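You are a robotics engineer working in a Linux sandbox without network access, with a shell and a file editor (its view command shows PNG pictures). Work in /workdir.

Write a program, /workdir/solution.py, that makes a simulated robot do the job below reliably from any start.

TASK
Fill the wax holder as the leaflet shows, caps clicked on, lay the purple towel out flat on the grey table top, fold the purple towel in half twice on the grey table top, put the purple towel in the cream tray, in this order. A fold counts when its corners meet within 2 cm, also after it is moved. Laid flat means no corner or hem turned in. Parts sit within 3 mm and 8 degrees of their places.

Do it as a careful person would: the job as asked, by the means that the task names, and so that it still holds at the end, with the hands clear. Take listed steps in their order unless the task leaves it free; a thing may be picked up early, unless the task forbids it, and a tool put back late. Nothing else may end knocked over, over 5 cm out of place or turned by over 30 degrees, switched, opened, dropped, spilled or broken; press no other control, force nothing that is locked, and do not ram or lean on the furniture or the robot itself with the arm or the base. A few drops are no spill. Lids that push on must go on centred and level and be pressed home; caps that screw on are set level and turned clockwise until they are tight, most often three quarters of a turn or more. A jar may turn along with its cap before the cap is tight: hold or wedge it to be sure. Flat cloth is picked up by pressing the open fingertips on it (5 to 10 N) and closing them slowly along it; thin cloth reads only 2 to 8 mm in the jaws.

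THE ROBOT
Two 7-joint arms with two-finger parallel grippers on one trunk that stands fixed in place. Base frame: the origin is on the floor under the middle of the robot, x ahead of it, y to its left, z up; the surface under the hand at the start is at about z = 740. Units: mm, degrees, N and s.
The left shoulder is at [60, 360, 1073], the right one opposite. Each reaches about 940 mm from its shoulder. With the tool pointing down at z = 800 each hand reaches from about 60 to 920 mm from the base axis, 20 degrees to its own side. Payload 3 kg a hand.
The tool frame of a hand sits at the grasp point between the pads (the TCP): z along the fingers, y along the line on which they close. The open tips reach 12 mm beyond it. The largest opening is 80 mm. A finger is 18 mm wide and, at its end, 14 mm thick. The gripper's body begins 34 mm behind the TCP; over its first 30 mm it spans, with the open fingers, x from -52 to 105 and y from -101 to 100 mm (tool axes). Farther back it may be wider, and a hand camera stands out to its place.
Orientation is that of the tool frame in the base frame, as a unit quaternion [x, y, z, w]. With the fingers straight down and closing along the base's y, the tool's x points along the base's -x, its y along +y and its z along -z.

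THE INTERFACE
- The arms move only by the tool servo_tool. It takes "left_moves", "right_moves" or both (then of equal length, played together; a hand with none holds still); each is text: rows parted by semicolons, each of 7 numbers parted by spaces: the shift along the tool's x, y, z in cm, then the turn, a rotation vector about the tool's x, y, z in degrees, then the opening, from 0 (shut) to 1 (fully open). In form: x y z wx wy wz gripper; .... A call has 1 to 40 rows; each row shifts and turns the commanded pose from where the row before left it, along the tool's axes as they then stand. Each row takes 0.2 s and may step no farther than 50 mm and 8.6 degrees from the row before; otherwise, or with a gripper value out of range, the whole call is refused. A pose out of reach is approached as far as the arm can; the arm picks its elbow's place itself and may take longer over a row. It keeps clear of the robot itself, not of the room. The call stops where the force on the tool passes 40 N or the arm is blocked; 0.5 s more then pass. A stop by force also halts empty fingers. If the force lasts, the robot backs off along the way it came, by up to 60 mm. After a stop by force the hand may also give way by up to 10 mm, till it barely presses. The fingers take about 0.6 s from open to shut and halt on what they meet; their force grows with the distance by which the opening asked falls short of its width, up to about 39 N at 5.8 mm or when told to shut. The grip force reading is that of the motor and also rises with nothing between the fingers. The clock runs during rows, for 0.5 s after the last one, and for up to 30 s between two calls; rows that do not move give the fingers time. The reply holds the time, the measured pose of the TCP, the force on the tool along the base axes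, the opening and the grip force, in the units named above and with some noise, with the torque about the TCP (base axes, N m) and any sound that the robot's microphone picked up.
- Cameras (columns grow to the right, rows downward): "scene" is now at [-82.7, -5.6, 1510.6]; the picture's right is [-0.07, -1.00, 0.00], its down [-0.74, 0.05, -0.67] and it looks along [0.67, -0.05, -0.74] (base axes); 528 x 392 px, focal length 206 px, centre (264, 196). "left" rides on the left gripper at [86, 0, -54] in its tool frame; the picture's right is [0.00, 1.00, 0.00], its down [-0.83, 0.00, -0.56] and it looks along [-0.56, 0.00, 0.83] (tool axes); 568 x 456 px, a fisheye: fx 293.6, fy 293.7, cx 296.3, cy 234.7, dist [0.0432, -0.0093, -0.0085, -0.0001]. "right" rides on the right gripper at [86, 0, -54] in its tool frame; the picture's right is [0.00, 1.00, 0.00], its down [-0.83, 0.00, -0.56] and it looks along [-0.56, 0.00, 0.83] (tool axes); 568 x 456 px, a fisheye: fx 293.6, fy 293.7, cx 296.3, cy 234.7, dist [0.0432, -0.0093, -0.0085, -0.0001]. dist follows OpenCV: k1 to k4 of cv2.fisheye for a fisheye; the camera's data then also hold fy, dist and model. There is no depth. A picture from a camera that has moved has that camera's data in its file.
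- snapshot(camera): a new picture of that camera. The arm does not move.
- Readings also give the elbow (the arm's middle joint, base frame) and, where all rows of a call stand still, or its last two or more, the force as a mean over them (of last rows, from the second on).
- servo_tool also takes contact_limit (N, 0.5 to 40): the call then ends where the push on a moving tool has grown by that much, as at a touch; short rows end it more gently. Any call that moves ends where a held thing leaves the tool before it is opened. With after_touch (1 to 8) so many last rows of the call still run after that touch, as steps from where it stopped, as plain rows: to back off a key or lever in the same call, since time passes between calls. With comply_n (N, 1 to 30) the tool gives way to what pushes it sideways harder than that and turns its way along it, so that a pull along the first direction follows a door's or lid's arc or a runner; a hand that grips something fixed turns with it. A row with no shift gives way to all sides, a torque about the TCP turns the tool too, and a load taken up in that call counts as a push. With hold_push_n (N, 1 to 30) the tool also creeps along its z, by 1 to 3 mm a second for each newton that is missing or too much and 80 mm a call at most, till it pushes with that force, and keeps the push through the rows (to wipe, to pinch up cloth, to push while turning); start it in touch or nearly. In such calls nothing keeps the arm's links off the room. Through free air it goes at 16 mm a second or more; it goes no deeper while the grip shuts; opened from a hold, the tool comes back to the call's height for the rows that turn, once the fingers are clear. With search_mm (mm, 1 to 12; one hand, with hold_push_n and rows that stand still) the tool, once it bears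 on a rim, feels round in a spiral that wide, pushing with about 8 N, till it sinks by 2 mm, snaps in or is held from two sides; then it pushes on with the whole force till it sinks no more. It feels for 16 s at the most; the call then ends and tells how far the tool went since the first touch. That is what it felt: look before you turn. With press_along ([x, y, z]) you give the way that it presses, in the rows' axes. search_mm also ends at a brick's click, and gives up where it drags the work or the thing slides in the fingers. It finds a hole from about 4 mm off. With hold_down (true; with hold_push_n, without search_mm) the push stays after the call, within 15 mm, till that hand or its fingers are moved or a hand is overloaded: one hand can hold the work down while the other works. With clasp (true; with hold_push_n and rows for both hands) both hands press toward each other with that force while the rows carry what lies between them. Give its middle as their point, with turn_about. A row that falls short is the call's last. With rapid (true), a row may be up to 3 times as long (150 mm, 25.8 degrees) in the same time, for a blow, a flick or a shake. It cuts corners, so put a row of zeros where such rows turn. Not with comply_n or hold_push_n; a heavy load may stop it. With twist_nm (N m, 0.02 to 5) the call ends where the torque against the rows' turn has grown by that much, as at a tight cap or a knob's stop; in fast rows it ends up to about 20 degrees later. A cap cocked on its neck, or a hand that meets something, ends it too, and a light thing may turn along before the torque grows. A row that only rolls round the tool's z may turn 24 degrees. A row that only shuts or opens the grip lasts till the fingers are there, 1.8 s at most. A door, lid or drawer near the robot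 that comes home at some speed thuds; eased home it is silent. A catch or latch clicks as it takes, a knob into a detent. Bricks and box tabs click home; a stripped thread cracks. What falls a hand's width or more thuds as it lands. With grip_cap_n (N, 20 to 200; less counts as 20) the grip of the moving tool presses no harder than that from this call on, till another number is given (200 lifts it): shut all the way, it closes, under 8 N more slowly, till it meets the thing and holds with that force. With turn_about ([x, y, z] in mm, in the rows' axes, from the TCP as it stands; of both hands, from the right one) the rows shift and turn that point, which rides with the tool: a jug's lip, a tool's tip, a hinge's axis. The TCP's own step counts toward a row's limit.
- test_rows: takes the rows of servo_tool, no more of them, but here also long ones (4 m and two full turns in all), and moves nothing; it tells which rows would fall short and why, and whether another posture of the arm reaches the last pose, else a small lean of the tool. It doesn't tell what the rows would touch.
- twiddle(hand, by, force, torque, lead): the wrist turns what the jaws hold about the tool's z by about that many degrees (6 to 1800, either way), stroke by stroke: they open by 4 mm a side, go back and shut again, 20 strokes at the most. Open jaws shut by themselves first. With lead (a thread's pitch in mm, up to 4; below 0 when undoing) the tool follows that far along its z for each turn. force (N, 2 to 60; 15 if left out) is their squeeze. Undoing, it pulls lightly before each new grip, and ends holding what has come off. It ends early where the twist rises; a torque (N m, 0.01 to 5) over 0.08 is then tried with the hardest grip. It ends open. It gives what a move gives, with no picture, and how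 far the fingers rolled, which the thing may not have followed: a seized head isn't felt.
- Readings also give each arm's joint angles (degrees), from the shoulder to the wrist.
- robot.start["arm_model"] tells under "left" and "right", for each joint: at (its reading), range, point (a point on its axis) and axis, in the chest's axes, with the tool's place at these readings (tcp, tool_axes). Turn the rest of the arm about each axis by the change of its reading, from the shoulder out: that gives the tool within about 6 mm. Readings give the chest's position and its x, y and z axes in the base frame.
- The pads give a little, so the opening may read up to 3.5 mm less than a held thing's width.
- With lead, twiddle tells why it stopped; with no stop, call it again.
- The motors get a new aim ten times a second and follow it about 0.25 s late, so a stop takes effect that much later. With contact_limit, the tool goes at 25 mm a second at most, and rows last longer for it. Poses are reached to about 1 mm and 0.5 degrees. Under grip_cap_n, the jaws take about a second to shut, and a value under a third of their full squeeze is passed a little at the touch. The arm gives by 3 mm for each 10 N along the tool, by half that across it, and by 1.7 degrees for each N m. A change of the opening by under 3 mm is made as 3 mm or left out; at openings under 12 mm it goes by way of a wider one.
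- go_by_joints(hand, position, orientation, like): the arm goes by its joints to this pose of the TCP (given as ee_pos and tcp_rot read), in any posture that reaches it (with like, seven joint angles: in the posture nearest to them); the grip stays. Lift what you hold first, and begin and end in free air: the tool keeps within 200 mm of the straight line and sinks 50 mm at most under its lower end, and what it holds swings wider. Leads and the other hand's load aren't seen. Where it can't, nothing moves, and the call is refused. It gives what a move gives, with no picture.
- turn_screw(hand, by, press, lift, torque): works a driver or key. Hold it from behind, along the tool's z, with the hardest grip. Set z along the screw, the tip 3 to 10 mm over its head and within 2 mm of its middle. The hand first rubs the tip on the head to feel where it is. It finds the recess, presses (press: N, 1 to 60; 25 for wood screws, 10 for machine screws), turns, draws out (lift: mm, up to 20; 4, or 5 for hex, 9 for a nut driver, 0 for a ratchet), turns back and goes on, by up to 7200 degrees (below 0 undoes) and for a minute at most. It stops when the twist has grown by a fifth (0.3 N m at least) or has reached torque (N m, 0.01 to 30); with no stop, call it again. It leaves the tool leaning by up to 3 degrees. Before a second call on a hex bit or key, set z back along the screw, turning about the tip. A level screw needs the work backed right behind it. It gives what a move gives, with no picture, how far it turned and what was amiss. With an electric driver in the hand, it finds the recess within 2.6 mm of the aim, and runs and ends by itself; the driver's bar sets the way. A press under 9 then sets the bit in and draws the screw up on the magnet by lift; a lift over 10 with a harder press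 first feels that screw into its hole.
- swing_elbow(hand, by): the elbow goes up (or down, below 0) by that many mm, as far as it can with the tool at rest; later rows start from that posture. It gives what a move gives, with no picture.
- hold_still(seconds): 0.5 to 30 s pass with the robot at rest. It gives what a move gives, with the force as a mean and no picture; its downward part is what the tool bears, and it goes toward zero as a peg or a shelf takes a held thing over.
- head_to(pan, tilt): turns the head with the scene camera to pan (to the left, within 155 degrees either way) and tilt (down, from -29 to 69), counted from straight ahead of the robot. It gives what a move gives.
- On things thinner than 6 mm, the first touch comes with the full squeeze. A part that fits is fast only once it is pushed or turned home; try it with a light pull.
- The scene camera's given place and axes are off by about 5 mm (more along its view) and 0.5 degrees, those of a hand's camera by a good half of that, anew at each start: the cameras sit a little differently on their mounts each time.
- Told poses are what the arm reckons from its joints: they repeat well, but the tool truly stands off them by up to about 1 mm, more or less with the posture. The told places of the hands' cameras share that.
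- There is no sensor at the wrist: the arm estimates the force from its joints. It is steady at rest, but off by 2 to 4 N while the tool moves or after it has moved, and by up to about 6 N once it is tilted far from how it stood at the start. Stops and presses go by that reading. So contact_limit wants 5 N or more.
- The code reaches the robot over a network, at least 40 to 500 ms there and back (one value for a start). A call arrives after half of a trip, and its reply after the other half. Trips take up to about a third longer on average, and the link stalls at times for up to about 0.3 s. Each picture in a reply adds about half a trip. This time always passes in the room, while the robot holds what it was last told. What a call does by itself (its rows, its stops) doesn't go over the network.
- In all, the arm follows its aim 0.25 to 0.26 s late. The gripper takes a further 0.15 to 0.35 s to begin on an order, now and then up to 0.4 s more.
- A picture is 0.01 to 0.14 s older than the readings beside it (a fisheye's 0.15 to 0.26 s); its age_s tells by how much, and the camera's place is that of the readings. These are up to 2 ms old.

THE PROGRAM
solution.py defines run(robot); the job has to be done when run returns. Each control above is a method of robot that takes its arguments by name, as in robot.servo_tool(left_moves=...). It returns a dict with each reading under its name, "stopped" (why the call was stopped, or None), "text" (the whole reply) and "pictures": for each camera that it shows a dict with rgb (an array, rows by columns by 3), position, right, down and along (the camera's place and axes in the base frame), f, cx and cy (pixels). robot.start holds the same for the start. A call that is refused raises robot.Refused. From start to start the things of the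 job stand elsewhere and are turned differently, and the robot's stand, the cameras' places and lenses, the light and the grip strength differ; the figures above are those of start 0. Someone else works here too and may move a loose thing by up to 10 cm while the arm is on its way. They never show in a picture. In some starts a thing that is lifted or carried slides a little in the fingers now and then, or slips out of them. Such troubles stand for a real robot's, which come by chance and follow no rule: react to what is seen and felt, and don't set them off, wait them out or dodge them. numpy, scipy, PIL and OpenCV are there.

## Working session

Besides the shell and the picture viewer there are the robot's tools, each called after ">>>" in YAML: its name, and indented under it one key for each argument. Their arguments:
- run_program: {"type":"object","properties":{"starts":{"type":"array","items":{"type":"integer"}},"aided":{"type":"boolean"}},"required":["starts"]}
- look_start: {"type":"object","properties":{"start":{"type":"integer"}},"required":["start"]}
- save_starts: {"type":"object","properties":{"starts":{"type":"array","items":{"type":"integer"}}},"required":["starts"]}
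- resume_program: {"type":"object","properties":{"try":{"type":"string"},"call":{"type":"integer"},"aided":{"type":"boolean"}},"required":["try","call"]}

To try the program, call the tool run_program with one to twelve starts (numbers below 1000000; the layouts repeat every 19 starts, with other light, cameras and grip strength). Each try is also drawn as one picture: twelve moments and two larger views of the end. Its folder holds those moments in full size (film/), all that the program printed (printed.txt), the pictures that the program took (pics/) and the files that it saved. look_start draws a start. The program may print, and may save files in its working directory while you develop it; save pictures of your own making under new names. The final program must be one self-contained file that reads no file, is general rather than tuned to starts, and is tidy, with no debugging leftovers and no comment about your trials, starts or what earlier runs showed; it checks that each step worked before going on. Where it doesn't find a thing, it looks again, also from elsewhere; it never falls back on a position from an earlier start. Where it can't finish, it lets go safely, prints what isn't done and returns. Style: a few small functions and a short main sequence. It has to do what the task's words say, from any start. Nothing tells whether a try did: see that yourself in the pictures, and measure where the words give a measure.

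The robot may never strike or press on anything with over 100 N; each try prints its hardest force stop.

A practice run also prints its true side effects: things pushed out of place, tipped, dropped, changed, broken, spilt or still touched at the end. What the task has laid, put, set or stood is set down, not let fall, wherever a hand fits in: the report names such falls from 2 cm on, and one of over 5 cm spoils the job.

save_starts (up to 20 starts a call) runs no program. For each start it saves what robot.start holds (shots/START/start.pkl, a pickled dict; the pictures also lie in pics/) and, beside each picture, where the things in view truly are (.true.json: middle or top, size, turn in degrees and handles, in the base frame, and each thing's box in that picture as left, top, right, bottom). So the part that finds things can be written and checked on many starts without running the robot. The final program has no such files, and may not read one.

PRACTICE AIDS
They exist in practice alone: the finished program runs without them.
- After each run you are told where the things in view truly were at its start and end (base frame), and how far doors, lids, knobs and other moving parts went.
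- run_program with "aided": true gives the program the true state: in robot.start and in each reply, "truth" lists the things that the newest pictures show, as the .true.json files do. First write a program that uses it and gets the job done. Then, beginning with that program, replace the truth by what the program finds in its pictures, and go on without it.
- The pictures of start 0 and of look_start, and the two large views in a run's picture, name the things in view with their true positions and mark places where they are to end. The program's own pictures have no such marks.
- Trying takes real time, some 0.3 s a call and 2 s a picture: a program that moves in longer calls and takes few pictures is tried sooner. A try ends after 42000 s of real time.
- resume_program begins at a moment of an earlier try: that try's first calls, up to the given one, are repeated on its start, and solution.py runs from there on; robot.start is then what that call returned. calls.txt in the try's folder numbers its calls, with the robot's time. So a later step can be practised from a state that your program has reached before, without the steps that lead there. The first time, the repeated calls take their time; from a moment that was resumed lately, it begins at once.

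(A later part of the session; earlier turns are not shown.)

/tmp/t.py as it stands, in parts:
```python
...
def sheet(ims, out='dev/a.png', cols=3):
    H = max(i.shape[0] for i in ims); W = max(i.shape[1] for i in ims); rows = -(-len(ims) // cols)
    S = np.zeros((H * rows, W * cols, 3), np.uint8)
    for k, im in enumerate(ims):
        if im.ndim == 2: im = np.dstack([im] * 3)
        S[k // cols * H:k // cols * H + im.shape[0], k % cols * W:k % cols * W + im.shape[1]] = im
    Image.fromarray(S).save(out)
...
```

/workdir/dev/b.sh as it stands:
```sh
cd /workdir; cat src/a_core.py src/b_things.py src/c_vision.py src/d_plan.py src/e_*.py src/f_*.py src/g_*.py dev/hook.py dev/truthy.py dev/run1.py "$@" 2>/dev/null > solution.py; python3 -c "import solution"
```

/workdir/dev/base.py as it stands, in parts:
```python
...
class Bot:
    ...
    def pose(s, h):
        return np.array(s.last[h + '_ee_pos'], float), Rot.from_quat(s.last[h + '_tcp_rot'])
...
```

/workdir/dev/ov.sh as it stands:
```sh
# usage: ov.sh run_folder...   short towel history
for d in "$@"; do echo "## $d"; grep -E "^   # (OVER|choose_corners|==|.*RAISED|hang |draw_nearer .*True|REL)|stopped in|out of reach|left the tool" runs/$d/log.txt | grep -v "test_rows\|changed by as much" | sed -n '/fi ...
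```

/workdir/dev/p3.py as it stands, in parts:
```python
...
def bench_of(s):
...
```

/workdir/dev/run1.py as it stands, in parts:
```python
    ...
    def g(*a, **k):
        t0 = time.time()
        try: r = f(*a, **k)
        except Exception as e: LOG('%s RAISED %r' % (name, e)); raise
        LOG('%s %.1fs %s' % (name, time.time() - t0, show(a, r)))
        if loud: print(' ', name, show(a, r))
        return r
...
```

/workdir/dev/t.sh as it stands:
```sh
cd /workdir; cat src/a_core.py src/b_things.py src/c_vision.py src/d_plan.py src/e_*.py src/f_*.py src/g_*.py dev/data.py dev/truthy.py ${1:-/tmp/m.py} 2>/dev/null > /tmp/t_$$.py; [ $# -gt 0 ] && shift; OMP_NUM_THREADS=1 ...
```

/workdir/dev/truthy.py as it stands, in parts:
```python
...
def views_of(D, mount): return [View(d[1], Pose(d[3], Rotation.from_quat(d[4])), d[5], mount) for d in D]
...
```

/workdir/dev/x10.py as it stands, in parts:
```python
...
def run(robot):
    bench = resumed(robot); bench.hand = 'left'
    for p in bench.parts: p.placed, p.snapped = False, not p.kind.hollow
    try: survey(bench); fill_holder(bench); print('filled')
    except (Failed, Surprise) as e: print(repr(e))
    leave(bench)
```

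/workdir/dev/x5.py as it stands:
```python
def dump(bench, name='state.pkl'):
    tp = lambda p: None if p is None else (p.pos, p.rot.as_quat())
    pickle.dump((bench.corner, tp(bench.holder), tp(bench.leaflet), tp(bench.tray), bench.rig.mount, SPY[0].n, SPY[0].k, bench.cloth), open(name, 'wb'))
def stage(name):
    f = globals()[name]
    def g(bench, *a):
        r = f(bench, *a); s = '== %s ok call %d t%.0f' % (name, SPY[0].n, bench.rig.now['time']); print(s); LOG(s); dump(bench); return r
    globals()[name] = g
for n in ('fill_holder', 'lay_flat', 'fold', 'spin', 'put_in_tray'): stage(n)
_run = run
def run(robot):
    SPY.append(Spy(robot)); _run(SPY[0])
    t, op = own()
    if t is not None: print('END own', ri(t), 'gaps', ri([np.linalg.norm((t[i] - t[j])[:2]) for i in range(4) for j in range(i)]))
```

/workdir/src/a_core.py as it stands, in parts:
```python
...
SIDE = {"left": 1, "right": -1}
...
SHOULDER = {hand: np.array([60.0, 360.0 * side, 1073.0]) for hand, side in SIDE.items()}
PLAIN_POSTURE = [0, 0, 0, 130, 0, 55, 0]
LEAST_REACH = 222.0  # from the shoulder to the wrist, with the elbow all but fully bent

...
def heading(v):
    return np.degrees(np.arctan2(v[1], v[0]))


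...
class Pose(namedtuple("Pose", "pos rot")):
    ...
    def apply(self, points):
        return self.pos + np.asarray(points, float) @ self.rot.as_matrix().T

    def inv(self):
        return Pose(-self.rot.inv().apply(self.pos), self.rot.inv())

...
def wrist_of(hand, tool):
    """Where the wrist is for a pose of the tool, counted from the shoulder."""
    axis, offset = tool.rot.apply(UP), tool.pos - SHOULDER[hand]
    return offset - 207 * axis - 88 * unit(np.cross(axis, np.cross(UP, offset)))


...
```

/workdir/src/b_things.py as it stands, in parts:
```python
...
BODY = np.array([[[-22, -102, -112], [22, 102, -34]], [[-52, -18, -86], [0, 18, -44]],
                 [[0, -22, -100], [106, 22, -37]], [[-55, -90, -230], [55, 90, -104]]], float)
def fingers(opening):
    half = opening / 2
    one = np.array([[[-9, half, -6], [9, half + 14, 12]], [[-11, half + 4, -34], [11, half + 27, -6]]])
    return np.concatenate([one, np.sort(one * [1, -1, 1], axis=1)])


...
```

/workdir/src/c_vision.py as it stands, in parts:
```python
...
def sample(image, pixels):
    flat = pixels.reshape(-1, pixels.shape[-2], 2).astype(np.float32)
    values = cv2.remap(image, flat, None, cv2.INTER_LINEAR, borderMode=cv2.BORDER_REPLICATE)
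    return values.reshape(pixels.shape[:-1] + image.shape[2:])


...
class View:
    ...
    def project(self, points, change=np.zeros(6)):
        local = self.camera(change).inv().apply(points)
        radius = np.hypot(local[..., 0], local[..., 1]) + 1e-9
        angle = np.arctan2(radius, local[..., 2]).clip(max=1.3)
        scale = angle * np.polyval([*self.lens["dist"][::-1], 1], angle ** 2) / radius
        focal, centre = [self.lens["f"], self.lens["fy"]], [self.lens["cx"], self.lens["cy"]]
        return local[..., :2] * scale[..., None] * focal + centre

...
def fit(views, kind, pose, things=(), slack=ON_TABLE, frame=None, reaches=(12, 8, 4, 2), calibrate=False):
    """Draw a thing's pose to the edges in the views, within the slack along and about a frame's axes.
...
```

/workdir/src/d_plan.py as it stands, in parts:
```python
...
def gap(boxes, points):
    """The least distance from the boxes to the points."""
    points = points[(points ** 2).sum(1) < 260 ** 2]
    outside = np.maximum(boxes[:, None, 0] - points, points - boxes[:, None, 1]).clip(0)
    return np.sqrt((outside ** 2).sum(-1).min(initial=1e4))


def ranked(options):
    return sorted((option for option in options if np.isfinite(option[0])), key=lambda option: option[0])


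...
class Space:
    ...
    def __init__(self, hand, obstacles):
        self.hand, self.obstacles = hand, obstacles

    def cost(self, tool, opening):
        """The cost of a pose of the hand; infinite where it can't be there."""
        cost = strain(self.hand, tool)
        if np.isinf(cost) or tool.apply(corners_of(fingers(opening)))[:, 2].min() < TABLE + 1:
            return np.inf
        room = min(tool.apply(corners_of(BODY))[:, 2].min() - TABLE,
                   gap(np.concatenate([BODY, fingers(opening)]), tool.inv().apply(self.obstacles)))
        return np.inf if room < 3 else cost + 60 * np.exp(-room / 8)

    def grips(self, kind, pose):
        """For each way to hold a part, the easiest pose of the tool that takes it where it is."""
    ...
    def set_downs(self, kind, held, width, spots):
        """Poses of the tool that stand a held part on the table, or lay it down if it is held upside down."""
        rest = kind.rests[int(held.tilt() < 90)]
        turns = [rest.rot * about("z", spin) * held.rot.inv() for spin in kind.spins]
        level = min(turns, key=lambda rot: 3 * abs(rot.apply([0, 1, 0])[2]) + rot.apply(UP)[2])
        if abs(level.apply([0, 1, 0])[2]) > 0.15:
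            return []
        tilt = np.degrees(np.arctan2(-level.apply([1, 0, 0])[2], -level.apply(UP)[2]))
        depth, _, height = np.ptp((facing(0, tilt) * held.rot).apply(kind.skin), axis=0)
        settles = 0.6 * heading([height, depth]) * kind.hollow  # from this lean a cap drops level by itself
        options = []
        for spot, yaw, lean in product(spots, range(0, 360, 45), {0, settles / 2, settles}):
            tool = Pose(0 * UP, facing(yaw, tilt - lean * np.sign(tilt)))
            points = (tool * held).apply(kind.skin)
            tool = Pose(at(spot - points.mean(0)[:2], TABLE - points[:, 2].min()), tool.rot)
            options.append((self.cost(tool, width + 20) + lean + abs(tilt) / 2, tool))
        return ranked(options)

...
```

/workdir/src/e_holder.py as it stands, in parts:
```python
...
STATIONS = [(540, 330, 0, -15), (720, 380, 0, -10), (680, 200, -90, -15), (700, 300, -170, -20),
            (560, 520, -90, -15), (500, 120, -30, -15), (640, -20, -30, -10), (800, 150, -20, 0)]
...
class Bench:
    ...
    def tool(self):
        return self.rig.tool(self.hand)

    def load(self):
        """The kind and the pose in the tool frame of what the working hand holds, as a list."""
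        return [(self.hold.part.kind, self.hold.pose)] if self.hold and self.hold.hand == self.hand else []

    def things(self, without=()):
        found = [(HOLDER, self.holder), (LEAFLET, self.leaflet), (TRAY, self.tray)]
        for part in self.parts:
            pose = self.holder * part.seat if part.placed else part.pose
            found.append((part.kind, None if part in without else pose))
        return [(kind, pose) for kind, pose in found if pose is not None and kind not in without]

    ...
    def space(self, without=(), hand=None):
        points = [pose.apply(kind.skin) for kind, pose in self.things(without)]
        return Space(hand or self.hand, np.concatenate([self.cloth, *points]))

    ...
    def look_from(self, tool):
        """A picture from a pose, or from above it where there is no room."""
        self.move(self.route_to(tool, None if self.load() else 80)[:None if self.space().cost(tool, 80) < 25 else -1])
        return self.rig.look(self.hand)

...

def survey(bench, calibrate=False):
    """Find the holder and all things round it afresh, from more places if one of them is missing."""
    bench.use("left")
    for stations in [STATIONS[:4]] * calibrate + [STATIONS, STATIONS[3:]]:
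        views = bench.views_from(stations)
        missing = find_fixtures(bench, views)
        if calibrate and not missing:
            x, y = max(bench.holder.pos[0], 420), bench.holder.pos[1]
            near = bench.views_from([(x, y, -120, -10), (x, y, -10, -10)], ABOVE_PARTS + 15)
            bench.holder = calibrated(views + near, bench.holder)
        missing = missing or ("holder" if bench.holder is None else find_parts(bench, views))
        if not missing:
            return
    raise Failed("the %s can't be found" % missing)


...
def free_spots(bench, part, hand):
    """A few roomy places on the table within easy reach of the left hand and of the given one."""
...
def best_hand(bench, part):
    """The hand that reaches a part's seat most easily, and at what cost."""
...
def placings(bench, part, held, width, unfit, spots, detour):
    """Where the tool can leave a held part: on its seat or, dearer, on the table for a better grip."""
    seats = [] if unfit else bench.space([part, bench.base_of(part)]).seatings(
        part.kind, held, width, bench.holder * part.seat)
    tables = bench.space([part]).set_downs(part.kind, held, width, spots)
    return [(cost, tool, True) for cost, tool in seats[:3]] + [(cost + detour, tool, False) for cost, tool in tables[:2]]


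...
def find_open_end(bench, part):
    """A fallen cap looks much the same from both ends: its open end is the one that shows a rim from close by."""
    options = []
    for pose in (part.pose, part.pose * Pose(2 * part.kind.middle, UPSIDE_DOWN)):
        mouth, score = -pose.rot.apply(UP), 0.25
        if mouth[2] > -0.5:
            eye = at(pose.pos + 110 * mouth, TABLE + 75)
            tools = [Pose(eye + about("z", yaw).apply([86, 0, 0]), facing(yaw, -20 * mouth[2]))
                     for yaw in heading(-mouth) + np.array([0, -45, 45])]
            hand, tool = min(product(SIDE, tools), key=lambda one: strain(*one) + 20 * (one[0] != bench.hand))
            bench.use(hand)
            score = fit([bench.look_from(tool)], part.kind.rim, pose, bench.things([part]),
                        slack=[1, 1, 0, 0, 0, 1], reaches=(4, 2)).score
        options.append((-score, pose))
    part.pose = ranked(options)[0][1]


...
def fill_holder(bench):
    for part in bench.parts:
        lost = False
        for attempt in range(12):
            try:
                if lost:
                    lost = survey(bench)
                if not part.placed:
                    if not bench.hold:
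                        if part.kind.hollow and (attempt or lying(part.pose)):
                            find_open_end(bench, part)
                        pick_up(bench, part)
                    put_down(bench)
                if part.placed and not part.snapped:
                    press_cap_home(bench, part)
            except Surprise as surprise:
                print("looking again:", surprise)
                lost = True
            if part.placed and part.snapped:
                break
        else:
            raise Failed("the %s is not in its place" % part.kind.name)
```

View /workdir/dev/a.png

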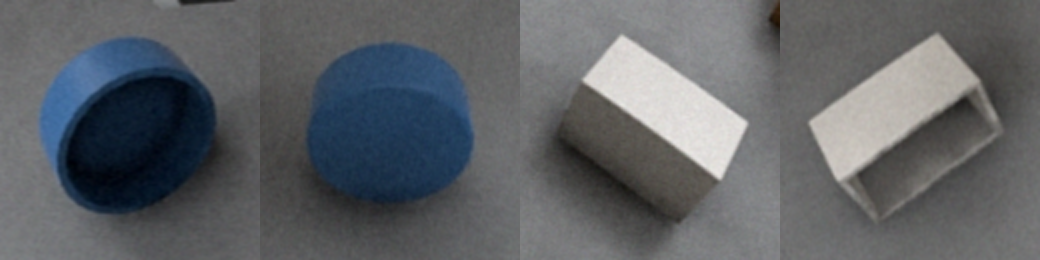

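```bash
cd /workdir; python3 - <<'E'
def sub(f, a, b):
    s = open(f).read(); assert s.count(a) == 1, (f, a); open(f, 'w').write(s.replace(a, b))
H = 'src/e_holder.py'; P = 'src/d_plan.py'
sub(H, '''            score = fit([bench.look_from(tool)], part.kind.rim, pose, bench.things([part]),
                        slack=[1, 1, 0, 0, 0, 1], reaches=(4, 2)).score
''', '''            view = bench.look_from(tool)
            score = fit([view], part.kind.rim, pose, bench.things([part]), slack=[1, 1, 0, 0, 0, 1], reaches=(4, 2)).score
            score += 0.1 * np.log(view.level / (1 + sample(view.soft, view.project([pose.pos])).max()))
''')
sub(H, "A fallen cap looks much the same from both ends: its open end is the one that shows a rim from close by.", "Tell from close by which way round a fallen cap lies: its open end shows a rim and is darker inside.")
sub(P, "settles = 0.6 * heading([height, depth]) * kind.hollow  # from this lean a cap drops level by itself", "settles = 0.6 * heading([height, depth]) * (height < 30)  # from this lean a low cap settles level by itself")
sub(P, '''                   gap(np.concatenate([BODY, fingers(opening)]), tool.inv().apply(self.obstacles)))
''', '''                   gap(np.concatenate([BODY, fingers(opening)]), tool.inv().apply(self.obstacles)),
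                   self.nearest.query(SHOULDER[self.hand] + wrist_of(self.hand, tool))[0] - WRIST_RADIUS)
''')
sub(P, "self.hand, self.obstacles = hand, obstacles", "self.hand, self.obstacles, self.nearest = hand, obstacles, cKDTree(obstacles)")
sub('src/a_core.py', "LEAST_REACH =", "WRIST_RADIUS = 78.0\nLEAST_REACH =")
E
cat > /tmp/m.py <<'E'
exec(open('dev/p3.py').read().split('rng =')[0])
def best(b, part):
    least, seater = best_hand(b, part); spots = free_spots(b, part, seater)[:1]
    for hand in sorted(SIDE, key=lambda h: h != seater):
        plans = [(g.cost + c, hand[0] + ('S' if s else 'T')) for g in ranked(b.space([part], hand).grips(part.kind, part.pose))[:25] for c, t, s in placings(b, part, g.tool.inv() * part.pose, g.width, g.unfit, spots, least + 110)]
        if plans: return '%.0f%s' % min(plans)
    return 'NONE'
for s in range(int(sys.argv[1]), 19, 2):
    b = bench_of(s); out = []
    for p in b.parts:
        if p.pose is not None:
            WRIST_RADIUS = -100; a = best(b, p); WRIST_RADIUS = 78; c = best(b, p); out.append(a if a == c else a + '>' + c)
        p.placed = True
    print(s, *out)
E
(sh dev/t.sh /tmp/m.py 0 > /tmp/o1 &  sh dev/t.sh /tmp/m.py 1 > /tmp/o2; wait); cat /tmp/o1 /tmp/o2
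```

```text
0 124lT 57lS 31lS 35lS 19lS 94lS 16lS
2 2lS 9lS 34rS 46rS 20rS 38lS 10lS
4 120lT 59lS 215lT 119lT 129lT 32lS 38lS
6 112lT 15lS 31lS 46lS 18lS 117lT 122lT
8 117lT 35lS NONE NONE 127lT 145lT 76lS>89lS
10 1lS 156lT 31lS 9lS 22lS 7lS 8lS
12 3lS 9lS 29lS 7lS 18lS NONE 21lS
14 12lS 126lT 165lT 86lS 145lT 21lS 57lS
16 132lT 48lS 32lS 29lS 20lS 133lT 47lS
18 65lS 21lS 31lS 19lS 18lS 52lS 11lS
1 119lT 119lT 162lT 140lT 223lT 147lT 146lT
3 112lT 119lT 146lT 118lT 136lT 153lT 118lT
5 53lS 22lS 30lS 11lS 18lS 69lS 32lS
7 113lT 119lT 140lT 133lT 130lT 116lT 188lT
9 113lT 41lS 30lS 44lS 23lS 117lT 43lS
11 50lS 120lT 149lT 100lS 133lT 70lS 137lT
13 36lS 10lS 30lS 8lS 18lS 46lS 12lS
15 113lT 125lT 143lT 120lT 136lT 116lT 118lT
17 112lT 26lS 30lS 45lS 18lS 121lT 33lS
```

```bash
cd /workdir; python3 - <<'E'
def sub(f, a, b):
    s = open(f).read(); assert s.count(a) == 1, (f, a); open(f, 'w').write(s.replace(a, b))
H = 'src/e_holder.py'
sub(H, "def survey(bench, calibrate=False):", "def survey(bench, thorough=False, calibrate=False):")
sub(H, "[STATIONS[:4]] * calibrate + [STATIONS, STATIONS[3:]]:", "(STATIONS[:4], STATIONS, STATIONS[3:])[thorough:]:")
sub(H, "lost = survey(bench)", "lost = survey(bench, thorough=True)")
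E
sh dev/b.sh dev/tw.py dev/fl.py dev/x5.py
```

```text
(no output)
```

>>> run_program:
  starts: [209,211,216,221]
  aided: true

```text
start 209: the program ran to its end; ended at 1758 s after 1009 calls; force stops 2, the hardest at 40 N; side effects: none; picture: runs/074_start209/film.png
truly, at the start (base frame, mm): wooden holder middle [481.0, 319.0, 757.0], turned -90.0 degrees; yellow wax cartridge middle [759.0, 122.0, 800.0], turned 152.0 degrees; pink wax cartridge middle [592.0, 348.0, 800.0], turned -95.0 degrees; green oil bottle middle [751.0, 357.0, 788.0], turned -103.0 degrees; blue talc shaker middle [667.0, 192.0, 780.0], turned 85.0 degrees; cartridge cap middle [614.0, 282.0, 753.0], turned -4.0 degrees; cartridge cap middle [600.0, 142.0, 753.0], turned -19.0 degrees; talc cap middle [625.0, 460.0, 748.0], turned -159.0 degrees; purple towel middle [575.0, -109.0, 766.0], its own corners [[517.0, -181.0, 743.0], [609.0, -105.0, 742.0], [653.0, 21.0, 756.0], [438.0, -98.0, 744.0]], 27% lying open; grey table top top [760.0, -50.0, 740.0], turned -90.0 degrees; cream tray inside top [565.0, -385.0, 744.0], turned -90.0 degrees; cream tray middle [565.0, -385.0, 754.0], turned -90.0 degrees; waxing leaflet middle [933.0, 91.0, 873.0], turned -82.0 degrees
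truly, at the end (base frame, mm): wooden holder middle [481.0, 319.0, 757.0], turned -90.0 degrees; yellow wax cartridge middle [514.0, 355.0, 806.0], turned 90.0 degrees; pink wax cartridge middle [515.0, 284.0, 806.0], turned -90.0 degrees; green oil bottle middle [456.0, 355.0, 794.0], turned -52.0 degrees; blue talc shaker middle [457.0, 283.0, 786.0], turned -107.0 degrees; cartridge cap middle [515.0, 284.0, 859.0], turned 90.0 degrees; cartridge cap middle [514.0, 355.0, 859.0], turned -90.0 degrees; talc cap middle [457.0, 283.0, 825.0], turned -30.0 degrees; purple towel middle [568.0, -390.0, 756.0], its own corners [[483.0, -327.0, 747.0], [473.0, -332.0, 773.0], [472.0, -314.0, 753.0], [472.0, -319.0, 748.0]], 28% lying open; grey table top top [760.0, -50.0, 740.0], turned -90.0 degrees; cream tray inside top [565.0, -385.0, 744.0], turned -90.0 degrees; cream tray middle [565.0, -385.0, 754.0], turned -90.0 degrees
gain: the towel's corner can't be taken
== lay_flat ok call 360 t621
 is_folded True [299,202,309,206] 0.500
F1 w[3.8, 3.8] | l L395 seen[3,1] end[-34,-46] moved[0,0] err[-8,-24] | r L380 seen[5,-1] end[-38,15] moved[3,-1] err[4,-18]
== fold ok call 384 t655
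== spin ok call 395 t680
 is_folded True [212,143,213,150] 0.256
F2 w[6.2, 7.1] pre far[17,4] near[23,-10] | L257 seen[17,4] mid[13,-1] end[-46,-26] moved[0,0] | ib,it,ot [[13,-1],[5,-12],[5,-3]] max 14
== fold ok call 419 t712
SCOOP None w 79.9 z 854.7 ib,it,ot [[10,-6],[0,-16],[0,-2]] max 16
 is_folded True [208,144,207,146] 0.248
SCOOP None w 79.8 z 853.4 ib,it,ot [[19,-15],[5,-18],[2,-6]] max 24
 is_folded True [205,144,210,150] 0.248
SCOOP None w 80.0 z 853.2 ib,it,ot [[18,-11],[6,-18],[3,-5]] max 21
 is_folded False [198,145,182,148] 0.226
TRAY ib,it,ot [[-15,-15],[-19,-1],[-6,-2]] max 21
looking again: the towel has come unfolded
== lay_flat ok call 627 t1101
 is_folded True [298,200,303,206] 0.497
F1 w[3.6, 4.2] | l L396 seen[3,1] end[-35,-44] moved[0,0] err[-4,-15] | r L380 seen[4,0] end[-38,16] moved[2,0] err[-1,-12]
== fold ok call 651 t1136
== spin ok call 662 t1159
 is_folded True [213,147,213,156] 0.261
F2 w[6.5, 9.1] pre far[11,-2] near[14,-5] | L249 seen[7,7] mid[-1,-4] end[-57,-22] moved[0,0] | ib,it,ot [[-1,-1],[14,-10],[-5,-6]] max 19
== fold ok call 703 t1213
SCOOP None w 80.0 z 856.5 ib,it,ot [[-10,-1],[9,-14],[-7,-3]] max 23
 is_folded True [203,149,207,154] 0.253
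SCOOP None w 80.0 z 855.0 ib,it,ot [[-3,-5],[15,-17],[1,-6]] max 22
 is_folded True [203,150,208,152] 0.251
SCOOP None w 79.6 z 855.3 ib,it,ot [[1,7],[18,-1],[3,13]] max 21
 is_folded True [208,149,207,156] 0.257
TRAY ib,it,ot [[6,-4],[-8,-16],[11,-8]] max 21
looking again: the towel is not in the tray
== lay_flat ok call 918 t1607
 is_folded True [299,206,300,212] 0.510
F1 w[4.2, 4.2] | l L378 seen[6,2] end[-36,-40] moved[0,0] err[14,-14] | r L381 seen[2,0] end[-38,19] moved[4,2] err[-1,-12]
== fold ok call 942 t1640
== spin ok call 953 t1662
 is_folded True [204,146,209,156] 0.250
F2 w[6.2, 7.0] pre far[11,-2] near[14,9] | L250 seen[17,5] mid[11,-2] end[-46,-28] moved[0,0] | ib,it,ot [[11,0],[17,0],[-1,-6]] max 19
== fold ok call 977 t1691
SCOOP True w 14.4 z 761.3 ib,it,ot [[8,11],[7,21],[1,16]] max 22
 is_folded True [160,208,150,205] 0.258
TRAY ib,it,ot [[8,11],[13,11],[-5,10]] max 18
== put_in_tray ok call 1005 t1751
done
END own [[483,-327,747],[473,-332,773],[472,-314,753],[472,-319,748]] gaps [11,17,18,14,13,5]

start 211: the program ran to its end; ended at 961 s after 540 calls; force stops 0; side effects: none; picture: runs/074_start211/film.png
truly, at the start (base frame, mm): wooden holder middle [316.0, 310.0, 757.0], turned -102.0 degrees; yellow wax cartridge middle [580.0, 12.0, 800.0], turned -19.0 degrees; pink wax cartridge middle [520.0, 346.0, 800.0], turned 45.0 degrees; green oil bottle middle [302.0, 458.0, 788.0], turned 22.0 degrees; blue talc shaker middle [502.0, 137.0, 780.0], turned 127.0 degrees; cartridge cap middle [447.0, 420.0, 753.0], turned -33.0 degrees; cartridge cap middle [296.0, 116.0, 753.0], turned -75.0 degrees; talc cap middle [617.0, 130.0, 748.0], turned -87.0 degrees; purple towel middle [391.0, -99.0, 769.0], its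 own corners [[330.0, -164.0, 743.0], [423.0, -90.0, 743.0], [477.0, 33.0, 752.0], [260.0, -73.0, 750.0]], 26% lying open; grey table top top [560.0, -50.0, 740.0], turned -90.0 degrees; cream tray inside top [365.0, -385.0, 744.0], turned -90.0 degrees; waxing leaflet middle [789.0, 75.0, 873.0], turned -94.0 degrees; cream tray middle [365.0, -385.0, 754.0], turned -90.0 degrees
truly, at the end (base frame, mm): wooden holder middle [316.0, 311.0, 757.0], turned -102.0 degrees; yellow wax cartridge middle [356.0, 340.0, 806.0], turned -102.0 degrees; pink wax cartridge middle [340.0, 268.0, 806.0], turned 78.0 degrees; green oil bottle middle [297.0, 352.0, 794.0], turned 1.0 degrees; blue talc shaker middle [283.0, 282.0, 786.0], turned 24.0 degrees; cartridge cap middle [340.0, 268.0, 859.0], turned -102.0 degrees; cartridge cap middle [356.0, 340.0, 859.0], turned 78.0 degrees; talc cap middle [283.0, 282.0, 825.0], turned -85.0 degrees; purple towel middle [358.0, -387.0, 755.0], its own corners [[462.0, -447.0, 748.0], [451.0, -439.0, 773.0], [456.0, -458.0, 756.0], [457.0, -458.0, 750.0]], 27% lying open; grey table top top [560.0, -50.0, 740.0], turned -90.0 degrees; cream tray inside top [365.0, -385.0, 744.0], turned -90.0 degrees; cream tray middle [365.0, -385.0, 754.0], turned -90.0 degrees
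== fill_holder ok call 294 t464
looking again: the towel's corner can't be taken
== lay_flat ok call 430 t752
 is_folded True [297,206,300,212] 0.508
F1 w[4.1, 4.2] | l L374 seen[4,3] end[-36,-39] moved[0,1] err[14,-12] | r L373 seen[0,-1] end[-41,17] moved[2,1] err[-2,-12]
== fold ok call 454 t790
== spin ok call 465 t814
 is_folded True [210,140,209,155] 0.244
F2 w[6.6, 9.4] pre far[12,-1] near[10,12] | L251 seen[20,2] mid[9,0] end[-43,-31] moved[0,0] | ib,it,ot [[9,4],[14,-4],[-9,-14]] max 25
== fold ok call 489 t850
SCOOP None w 79.6 z 851.6 ib,it,ot [[6,-1],[11,-9],[-6,-14]] max 17
 is_folded True [202,144,207,153] 0.243
SCOOP True w 15.8 z 763.1 ib,it,ot [[10,13],[17,16],[1,-14]] max 34
 is_folded True [142,210,157,208] 0.248
TRAY ib,it,ot [[11,-5],[11,-6],[-8,-11]] max 20
== put_in_tray ok call 536 t953
done
END own [[462,-447,748],[451,-439,773],[456,-458,756],[457,-458,750]] gaps [14,13,20,12,20,1]

start 216: the program ran to its end; ended at 1423 s after 838 calls; force stops 1, the hardest at 46 N; side effects: none; picture: runs/074_start216/film.png
truly, at the start (base frame, mm): wooden holder middle [638.0, 473.0, 757.0], turned -166.0 degrees; yellow wax cartridge middle [511.0, 270.0, 800.0], turned -77.0 degrees; pink wax cartridge middle [659.0, 192.0, 800.0], turned -125.0 degrees; green oil bottle middle [852.0, 309.0, 788.0], turned -42.0 degrees; blue talc shaker middle [593.0, 312.0, 780.0], turned 118.0 degrees; cartridge cap middle [702.0, 127.0, 753.0], turned -168.0 degrees; cartridge cap middle [799.0, 241.0, 753.0], turned -105.0 degrees; talc cap middle [775.0, 166.0, 748.0], turned 130.0 degrees; purple towel middle [713.0, -76.0, 768.0], its own corners [[629.0, -115.0, 743.0], [746.0, -85.0, 743.0], [847.0, 23.0, 748.0], [601.0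, -16.0, 745.0]], 27% lying open; grey table top top [860.0, -50.0, 740.0], turned -90.0 degrees; cream tray inside top [665.0, -385.0, 744.0], turned -90.0 degrees; cream tray middle [665.0, -385.0, 754.0], turned -90.0 degrees
truly, at the end (base frame, mm): wooden holder middle [639.0, 473.0, 757.0], turned -167.0 degrees; yellow wax cartridge middle [681.0, 451.0, 806.0], turned 13.0 degrees; pink wax cartridge middle [612.0, 433.0, 806.0], turned 14.0 degrees; green oil bottle middle [669.0, 506.0, 794.0], turned -100.0 degrees; blue talc shaker middle [599.0, 490.0, 786.0], turned 154.0 degrees; cartridge cap middle [612.0, 433.0, 859.0], turned 13.0 degrees; cartridge cap middle [681.0, 451.0, 859.0], turned 13.0 degrees; talc cap middle [599.0, 490.0, 825.0], turned -160.0 degrees; purple towel middle [578.0, -62.0, 754.0], its own corners [[503.0, 158.0, 762.0], [567.0, -88.0, 743.0], [556.0, -138.0, 743.0], [579.0, -222.0, 743.0]], 36% lying open; grey table top top [860.0, -50.0, 740.0], turned -90.0 degrees; cream tray inside top [665.0, -385.0, 744.0], turned -90.0 degrees; cream tray middle [665.0, -385.0, 754.0], turned -90.0 degrees
looking again: the part slipped out
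SLID oil bottle [1.0,-0.0,5.7] [0.0,0.0,0.0]
== fill_holder ok call 267 t459
looking again: the towel's corner can't be taken
looking again: the towel slipped out
looking again: the towel's corner can't be taken
looking again: the towel's corner can't be taken
looking again: the towel's corner can't be taken
the towel does not lie flat; not done: lay out and fold the towel and put it in the tray
END own [[518,-29,751],[730,-112,778],[699,-39,743],[872,-155,744]] gaps [228,181,79,376,148,208]

start 221: the program ran to its end; ended at 2008 s after 1033 calls; force stops 0; side effects: none; picture: runs/074_start221/film.png
truly, at the start (base frame, mm): wooden holder middle [448.0, 165.0, 757.0], turned -1.0 degrees; yellow wax cartridge middle [567.0, 313.0, 800.0], turned -175.0 degrees; pink wax cartridge middle [760.0, 365.0, 800.0], turned -33.0 degrees; green oil bottle middle [639.0, 441.0, 788.0], turned -133.0 degrees; blue talc shaker middle [692.0, 276.0, 780.0], turned -173.0 degrees; cartridge cap middle [809.0, 297.0, 753.0], turned 166.0 degrees; cartridge cap middle [625.0, 125.0, 753.0], turned -76.0 degrees; talc cap middle [446.0, 298.0, 748.0], turned 98.0 degrees; purple towel middle [500.0, -66.0, 769.0], its own corners [[436.0, -130.0, 743.0], [536.0, -70.0, 744.0], [603.0, 44.0, 754.0], [366.0, -45.0, 743.0]], 27% lying open; grey table top top [660.0, -50.0, 740.0], turned -90.0 degrees; cream tray inside top [465.0, -385.0, 744.0], turned -90.0 degrees; waxing leaflet middle [808.0, 13.0, 873.0], turned -91.0 degrees; cream tray middle [465.0, -385.0, 754.0], turned -90.0 degrees
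truly, at the end (base frame, mm): wooden holder middle [448.0, 165.0, 757.0], turned -1.0 degrees; yellow wax cartridge middle [413.0, 196.0, 806.0], turned 180.0 degrees; pink wax cartridge middle [485.0, 195.0, 806.0], turned 179.0 degrees; green oil bottle middle [411.0, 138.0, 794.0], turned 179.0 degrees; blue talc shaker middle [485.0, 138.0, 786.0], turned -89.0 degrees; cartridge cap middle [413.0, 196.0, 859.0], turned 180.0 degrees; cartridge cap middle [485.0, 195.0, 859.0], turned -1.0 degrees; talc cap middle [485.0, 138.0, 825.0], turned 128.0 degrees; purple towel middle [446.0, -391.0, 757.0], its own corners [[532.0, -472.0, 750.0], [530.0, -464.0, 759.0], [543.0, -460.0, 760.0], [539.0, -462.0, 747.0]], 26% lying open; grey table top top [660.0, -50.0, 740.0], turned -90.0 degrees; cream tray inside top [457.0, -390.0, 744.0], turned -94.0 degrees; cream tray middle [457.0, -390.0, 754.0], turned -94.0 degrees
== fill_holder ok call 292 t513
looking again: the towel slipped out
looking again: the towel's corner can't be taken
== lay_flat ok call 651 t1257
 is_folded True [300,209,303,209] 0.516
F1 w[2.9, 2.9] | l L397 seen[1,1] end[-40,-43] moved[0,0] err[-10,-15] | r L391 seen[2,-4] end[-40,13] moved[0,0] err[-17,-12]
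== fold ok call 675 t1296
== spin ok call 686 t1323
 is_folded False [193,291,214,281] 0.455
F2 w[5.9, 6.6] pre far[15,-16] near[13,-14] | L259 seen[-82,3] mid[12,-20] end[-232,-44] moved[0,0] | ib,it,ot [[12,-20],[-282,-44],[-290,-28]] max 302
looking again: the fold's corners don't meet
== lay_flat ok call 923 t1803
 is_folded True [300,200,306,207] 0.500
F1 w[3.1, 3.3] | l L395 seen[2,0] end[-34,-48] moved[-1,0] err[-10,-19] | r L367 seen[10,-2] end[-33,11] moved[10,-3] err[2,-8]
== fold ok call 947 t1838
== spin ok call 958 t1865
 is_folded True [212,145,214,149] 0.251
F2 w[6.8, 8.1] pre far[7,0] near[18,-14] | L257 seen[9,4] mid[8,-5] end[-53,-29] moved[0,0] | ib,it,ot [[8,-5],[1,-15],[-6,-3]] max 15
== fold ok call 982 t1901
SCOOP None w 80.1 z 853.3 ib,it,ot [[8,-5],[3,-11],[-1,1]] max 12
 is_folded True [209,149,203,142] 0.244
SCOOP True w 14.3 z 760.9 ib,it,ot [[11,2],[3,-1],[-2,1]] max 13
 is_folded True [146,206,150,219] 0.254
TRAY ib,it,ot [[10,-6],[3,-9],[-2,4]] max 16
== put_in_tray ok call 1029 t2002
done
END own [[532,-472,750],[530,-464,759],[543,-460,760],[539,-462,747]] gaps [8,16,14,12,9,4]
```

```bash
cd /workdir; W=170 sh dev/ov.sh 074_start216 074_start211 | sed 's/gaps.*//'
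```

```text
## 074_start216
== fill_holder ok call 267 t459
OVER d066 sides [113,172,178,246] area 0.251 open 0.27 
cc [(left, 17, [845,20], 18, 1), (right, 15, [605,-16], 153, -1)]
316 servo_tool {} | r n23 [633.6,-30.6,871.2] [stopped in row 23 (right hand): the force on the tool passed its limit at 46 N (the readings are from after the stop) (hand
take_corners RAISED Surprise("the towels corner cant be taken")
hang 0
OVER d069 sides [46,423,120,395] area 0.296 open 0.33 
cc [(left, 14, [518,2], 153, 1)]
hang 0
OVER d072 sides [61,432,171,380] area 0.408 open 0.43 
cc [(left, 32, [817,77], 78, 1), (right, 38, [517,36], 112, -1)]
388 servo_tool {} | l n27 [748.2,65.6,967.3] [stopped in row 13 (left hand): the held thing left the tool; the commanded pose is now the measured one]
hang RAISED Surprise(the towel slipped out)
hang 0
OVER d076 sides [97,410,138,371] area 0.394 open 0.41 
cc [(left, 27, [687,141], 97, 1), (right, 19, [500,-63], -134, -1)]
hang 274.9
OVER d082 sides [360,221,396,298] area 0.764 open 0.76 
cc [(right, 12, [691,-169], -67, -1), (left, 11, [482,-158], -140, 1)]
hang 239.60000000000002
464 servo_tool {} | l n40 [758.0,122.8,1178.0] [left hand out of reach, approached as far as the arm can: row 10 (row 10: the arm is stretched; short by 9.0 mm and 0.0 de
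OVER d086 sides [292,287,294,294] area 0.702 open 0.7 
cc [(right, 9, [787,-145], -47, -1), (left, 11, [505,-139], -138, 1)]
hang 283.5
OVER d090 sides [373,288,414,286] area 0.882 open 0.87 
cc [(left, 17, [785,196], 43, 1), (right, 7, [502,171], 143, -1)]
hang 238.0
538 servo_tool {} | l n40 [755.9,121.3,1179.3] [left hand out of reach, approached as far as the arm can: row 10 (row 10: the arm is stretched; short by 11.0 mm and 0.0 d
OVER d096 sides [288,263,298,254] area 0.612 open 0.61 
cc [(left, 7, [496,142], 142, 1), (right, 6, [493,-136], -142, -1)]
hang 237.39999999999998
576 servo_tool {} | l n40 [754.7,120.0,1178.0] [left hand out of reach, approached as far as the arm can: row 10 (row 10: the arm is stretched; short by 12.0 mm and 0.0 d
OVER d102 sides [289,214,295,207] area 0.508 open 0.51 
cc [(right, 11, [725,-128], -44, -1), (left, 5, [514,-142], -134, 1)]
take_corners RAISED Surprise("the towels corner cant be taken")
hang 0
OVER d105 sides [53,411,132,393] area 0.324 open 0.34 
cc [(left, 14, [884,100], 69, 1), (right, 9, [507,-7], -157, -1)]
hang 283.70000000000005
OVER d111 sides [334,192,253,241] area 0.360 open 0.39 
cc [(left, 8, [741,89], 21, 1), (right, 25, [511,129], -155, -1)]
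take_corners RAISED Surprise("the towels corner cant be taken")
hang 0
OVER d114 sides [53,399,114,409] area 0.370 open 0.39 
cc [(right, 28, [814,-115], -82, -1), (left, 15, [524,0], 149, 1)]
hang 269.20000000000005
OVER d120 sides [313,167,226,243] area 0.379 open 0.39 
cc [(right, 12, [694,-122], 14, -1), (left, 25, [509,-148], -142, 1)]
take_corners RAISED Surprise("the towels corner cant be taken")
hang 0
OVER d123 sides [21,402,129,375] area 0.336 open 0.36 
cc [(right, 17, [824,-80], -61, -1), (left, 22, [518,-31], -174, 1)]
hang 250.5
## 074_start211
== fill_holder ok call 294 t464
OVER d060 sides [140,161,165,240] area 0.238 open 0.26 
cc [(left, 15, [474,33], 39, 1), (right, 8, [261,-74], 169, -1)]
take_corners RAISED Surprise("the towels corner cant be taken")
hang 0
OVER d066 sides [135,380,127,422] area 0.470 open 0.47 
cc [(left, 36, [646,73], 77, 1), (right, 22, [266,2], 148, -1)]
hang 282.6
OVER d072 sides [333,243,273,171] area 0.468 open 0.48 
cc [(right, 11, [483,-127], -44, -1), (left, 13, [247,-161], -164, 1)]
hang 241.3
OVER d076 sides [295,411,297,416] area 1.008 open 1.0 
== lay_flat ok call 430 t752
OVER d082 sides [297,206,300,212] area 0.508 open 0.51 
== fold ok call 454 t790
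OVER d084 sides [207,296,201,300] area 0.488 open 0.51 
== spin ok call 465 t814
OVER d090 sides [210,140,209,155] area 0.244 open 0.28 
== fold ok call 489 t850
== put_in_tray ok call 536 t953
```

```bash
cd /workdir; for r in 209 211 221; do echo "## $r"; grep -A1 -E "'hold_push_n': 9\} \| r n1[0-9]" runs/074_start$r/log.txt | grep -v "^--" | sed -E "s/servo_tool//; s/j\[[^]]*\]//" | cut -c1-150; done; grep -h "40 N\|force on the tool pass\|leant" runs/074*/log.txt | cut -c1-330; cat dev/show.py
```

```text
## 209
436  {'hold_push_n': 9} | r n16 [634.1,27.3,762.9] F[-0.1,0.8,9.3] w13.4/44.2  t744.9 []
437  {} | r n1 [634.1,27.2,762.9] F[-0.4,-1.1,8.7] w13.4/43.8  t745.6 []
453  {'hold_push_n': 9} | r n16 [630.1,-36.5,761.7] F[-0.1,0.2,10.1] w12.8/44.1  t771.2 []
454  {} | r n1 [629.8,-36.7,761.9] F[0.6,1.2,8.5] w13.0/40.1  t772.0 []
470  {'hold_push_n': 9} | r n16 [624.5,-97.4,761.7] F[0.9,2.6,8.6] w12.6/43.9  t798.1 []
471  {} | r n1 [624.5,-97.4,761.7] F[0.9,2.6,8.6] w12.6/44.2  t798.9 []
722  {'hold_push_n': 9} | r n16 [615.5,24.8,764.3] F[-0.2,1.7,9.3] w11.5/43.6  t1250.2 []
723  {} | r n1 [615.7,25.0,763.9] F[0.6,2.2,10.2] w11.6/43.6  t1250.9 []
739  {'hold_push_n': 9} | r n16 [620.3,-37.1,762.8] F[2.0,0.6,9.0] w12.4/41.0  t1276.1 []
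740  {} | r n1 [620.2,-37.2,762.9] F[2.0,0.6,9.0] w12.4/41.3  t1276.9 []
756  {'hold_push_n': 9} | r n16 [607.3,-100.7,763.0] F[1.9,0.0,10.0] w12.4/41.2  t1302.0 []
757  {} | r n1 [607.2,-100.6,763.1] F[1.1,0.0,9.6] w12.4/41.1  t1302.7 []
994  {'hold_push_n': 9} | r n16 [639.2,29.3,761.3] F[0.8,2.1,8.5] w14.5/38.6  t1724.6 []
995  {} | r n1 [639.2,29.2,761.3] F[0.7,2.9,8.2] w14.4/41.0  t1725.3 []
## 211
508  {'hold_push_n': 9} | r n16 [487.3,38.4,761.2] F[-1.2,2.4,7.2] w13.4/35.1  t895.5 ['hardest press of base, trunk or arm so far: 35 N']
509  {} | r n1 [487.3,38.4,761.2] F[-1.4,2.7,6.8] w13.4/34.5  t896.5 ['hardest press of base, trunk or arm so far: 35 N']
525  {'hold_push_n': 9} | r n16 [493.2,-21.3,763.0] F[0.3,2.2,8.5] w16.0/34.7  t923.7 ['hardest press of base, trunk or arm so far: 35 N']
526  {} | r n1 [493.2,-21.2,763.1] F[0.0,0.7,7.7] w15.8/36.1  t924.6 ['hardest press of base, trunk or arm so far: 35 N']
## 221
1001  {'hold_push_n': 9} | r n16 [548.3,-73.3,760.5] F[-0.9,3.6,6.3] w14.1/29.5  t1947.6 []
1002  {} | r n1 [548.2,-73.5,760.8] F[-1.3,3.3,5.5] w14.1/30.2  t1948.4 []
1018  {'hold_push_n': 9} | r n16 [542.1,-138.8,760.9] F[-1.7,5.0,6.4] w14.3/31.4  t1975.0 []
1019  {} | r n1 [542.1,-138.8,760.9] F[-1.7,5.0,6.4] w14.3/32.0  t1975.8 []
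797 servo_tool {} | l n19 [599.8,82.1,961.6] F[-1.8,-7.3,-1.0] w7.4/18.9 j[-20,26,52,112,-25,53,-47] | r n19 [600.3,-98.9,960.0] F[0.2,8.7,2.2] w8.9/39.8 j[13,16,13,115,-5,49,-61] t1375.1 ['stopped in row 3 (right hand): the force on the tool passed its limit at 40 N (the readings are from after the stop); the commanded pose is 
873 servo_tool {} | l n19 [577.4,79.6,939.4] F[-2.5,-8.6,-0.4] w4.0/41.9 j[10,17,19,118,-7,45,-57] | r n19 [577.6,-95.1,938.6] F[0.0,9.3,0.9] w4.1/43.9 j[-5,18,33,120,-13,46,-54] t1517.1 ['stopped in row 5 (right hand): the force on the tool passed its limit at 40 N (the readings are from after the stop); the commanded pose is n
473 servo_tool {'hold_push_n': 8} | l n4 [297.4,58.3,756.2] F[-1.2,-1.5,9.7] w51.3/0.0 j[21,24,20,150,-73,13,27] | r n4 [310.5,-92.0,756.3] F[-1.4,1.5,7.0] w51.9/0.1 j[-100,-24,164,153,68,1,-98] t826.5 ['the right forearm leant on something, up to 18 N']
474 servo_tool {'hold_push_n': 8} | l n1 [299.5,58.9,757.9] F[0.4,-3.8,8.3] w6.8/30.4 j[21,23,20,150,-74,12,28] | r n1 [310.5,-93.1,756.5] F[-2.9,1.1,7.3] w10.4/32.6 j[-99,-24,163,153,69,1,-99] t829.3 ['the left wrist leant on something, up to 35 N', 'hardest press of base, trunk or arm so far: 35 N']
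475 servo_tool {} | l n3 [292.7,57.7,777.9] F[-1.9,-0.6,-0.3] w6.6/29.7 j[18,19,24,153,-66,13,21] | r n3 [310.4,-90.7,778.9] F[0.2,-1.1,-0.8] w9.5/28.9 j[-86,-21,149,156,61,6,-91] t830.8 ['the left wrist leant on something, up to 20 N', 'hardest press of base, trunk or arm so far: 35 N']
316 servo_tool {} | r n23 [633.6,-30.6,871.2] F[0.2,-1.7,0.1] w52.1/0.0 j[17,32,10,108,38,37,66] t497.0 ['stopped in row 23 (right hand): the force on the tool passed its limit at 46 N (the readings are from after the stop) (hand on the other arm); the commanded pose is now the measured one']
D = load_run(sys.argv[1])
ims=[]
for k in sys.argv[2:]:
    d=D[int(k)-1]
    v = views_of([d], d[6])[0]
    t=[t for t in d[2] if 'towel' in t['name']]
    im = draw(v, []).copy()[::-1,::-1].copy()
    if t:
      for p in v.project(np.array(t[0]['own_corners'],float)): cv2.circle(im, tuple(np.round(p).astype(int).tolist()), 4, (255,255,0), 1)
    im=im[::-1,::-1].copy(); cv2.putText(im,k+d[0][0],(5,450),0,0.6,(255,255,0),1)
    ims.append(im)
sheet(ims)
```

```bash
cd /workdir; sed -n "/^430 /,/^536 /p" runs/074_start211/log.txt | grep -E "look d|REL|==|SCOOP" | cut -c1-70 | tr '\n' ' '; sh dev/t.sh dev/show.py runs/074_start211 79 81 82 87 89 90
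```

```text
   # look d076    # == lay_flat ok call 430 t752    # look d077    # look d078    # look d079    # look d080    # REL d080 [('[547,99,772]', 4.2), ('[539,-138,772]', 4.2)]    # look d081    # look d082    # == fold ok call 454 t790    # REL d082 [('[435,-6,760]', 80.1)]    # look d083    # look d084    # == spin ok call 465 t814    # look d085    # look d086    # look d087    # look d088    # REL d088 [('[476,69,788]', 6.6), ('[477,-84,789]', 9.4)]    # look d089    # look d090    # == fold ok call 489 t850    # look d091    # look d092    # look d093    # look d094    # SCOOP None w 79.6 z 851.6 ib,it,ot [[6,-1],[11,-9],[-6,-14]] max     # look d095    # look d096    # look d097    # SCOOP True w 15.8 z 763.1 ib,it,ot [[10,13],[17,16],[1,-14]] max  
```

View /workdir/dev/a.png

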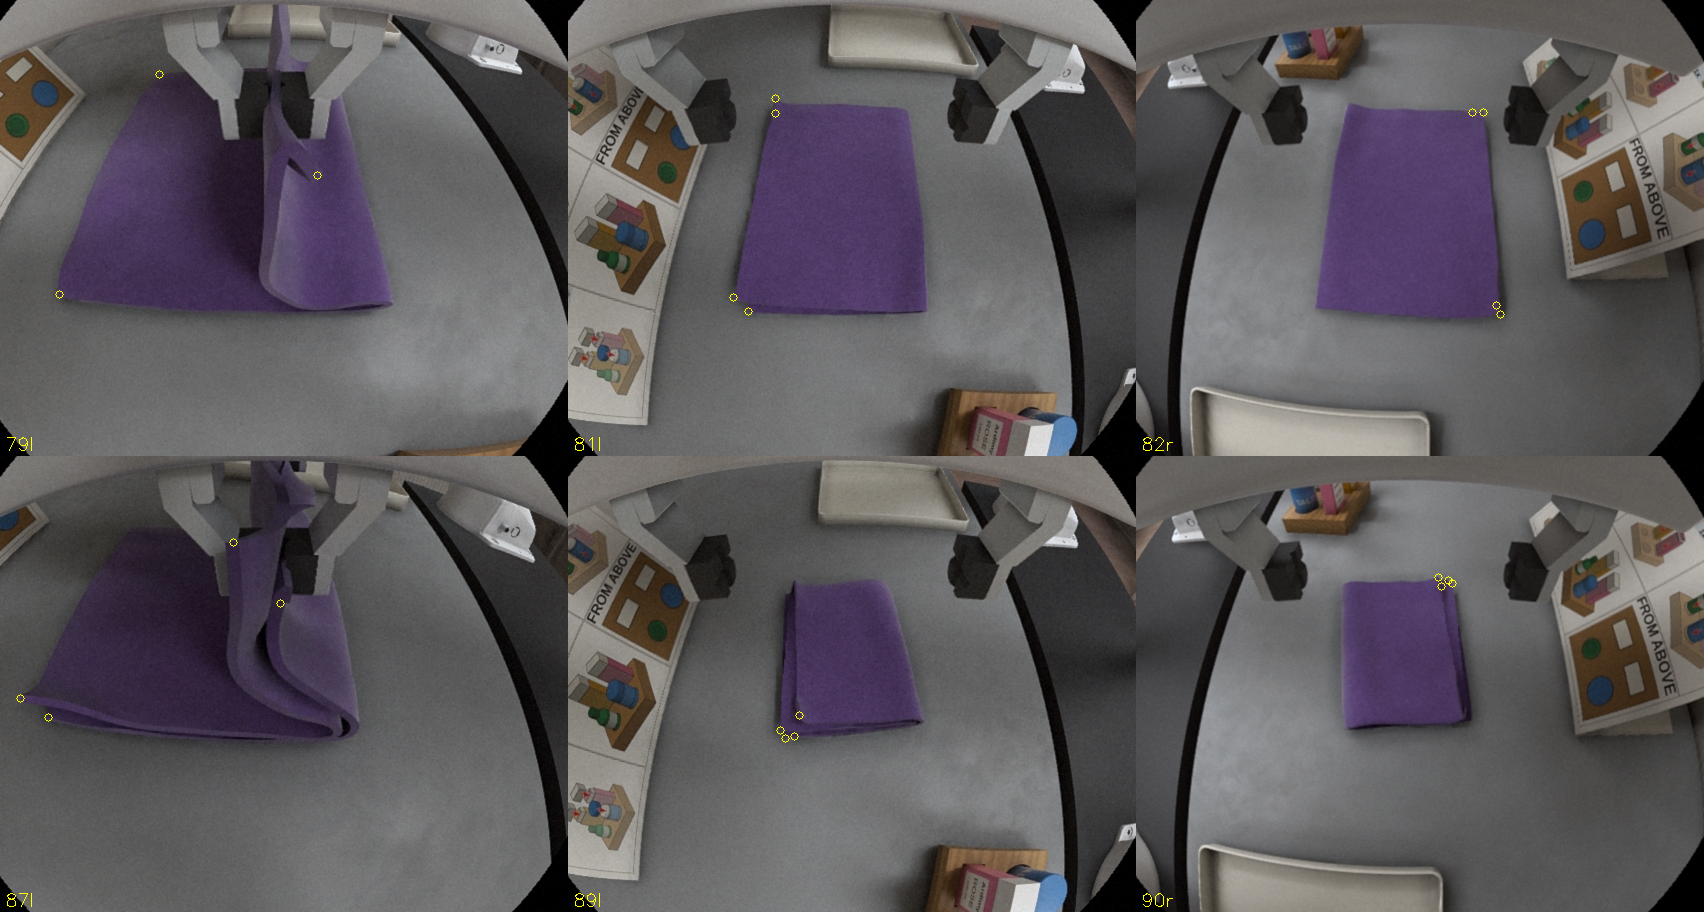

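```bash
cd /workdir; grep -l grip_cap dev/*.py runs/*/log.txt; cat > dev/zoom.py <<'E'
# usage: run k... ; crops round the true corners (mean of those given by C=...)
import os
ims=[]; R=int(os.environ.get('R',130)); C=[int(c) for c in os.environ.get('C','0123')]
for k in sys.argv[1:]:
    if '_' in k: run=k; continue
    d=pickle.load(open('runs/%s/d%03d.pkl'%(run,int(k)),'rb')); v=views_of([d],d[6])[0]
    t=np.array([t for t in d[2] if 'towel' in t['name']][0]['own_corners'],float)
    P=v.project(t); p=P[C].mean(0); s=390/R
    im=cv2.getRectSubPix(v.rgb,(R,R),tuple(map(float,p)))
    im=cv2.resize((im*170/v.level).clip(0,255).astype(np.uint8),(390,390),interpolation=cv2.INTER_CUBIC)[::-1,::-1].copy()
    for q,z in zip(P,t[:,2]):
        c=tuple(np.round(194.5-(q-p)*s).astype(int).tolist()); cv2.circle(im,c,3,(255,255,0),1); cv2.putText(im,'%d'%(z-740),(c[0]+4,c[1]),0,.35,(255,255,0))
    cv2.putText(im,run[-3:]+' '+k+d[0][0],(2,14),0,.5,(255,0,0)); ims.append(im)
sheet(ims,cols=4)
E
ls runs/074_start211/d*.pkl | tail -1; ls runs/074_start209/d*.pkl | tail -1;  sh dev/t.sh dev/zoom.py 074_start211 89 90 93 95 96 98 074_start209 $(( $(ls runs/074_start209/d*.pkl | wc -l) - 2 )) $(ls runs/074_start209/d*.pkl | wc -l)
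```

```text
dev/e16.py
runs/028_start0/log.txt
runs/074_start211/d098.pkl
runs/074_start209/d190.pkl
```

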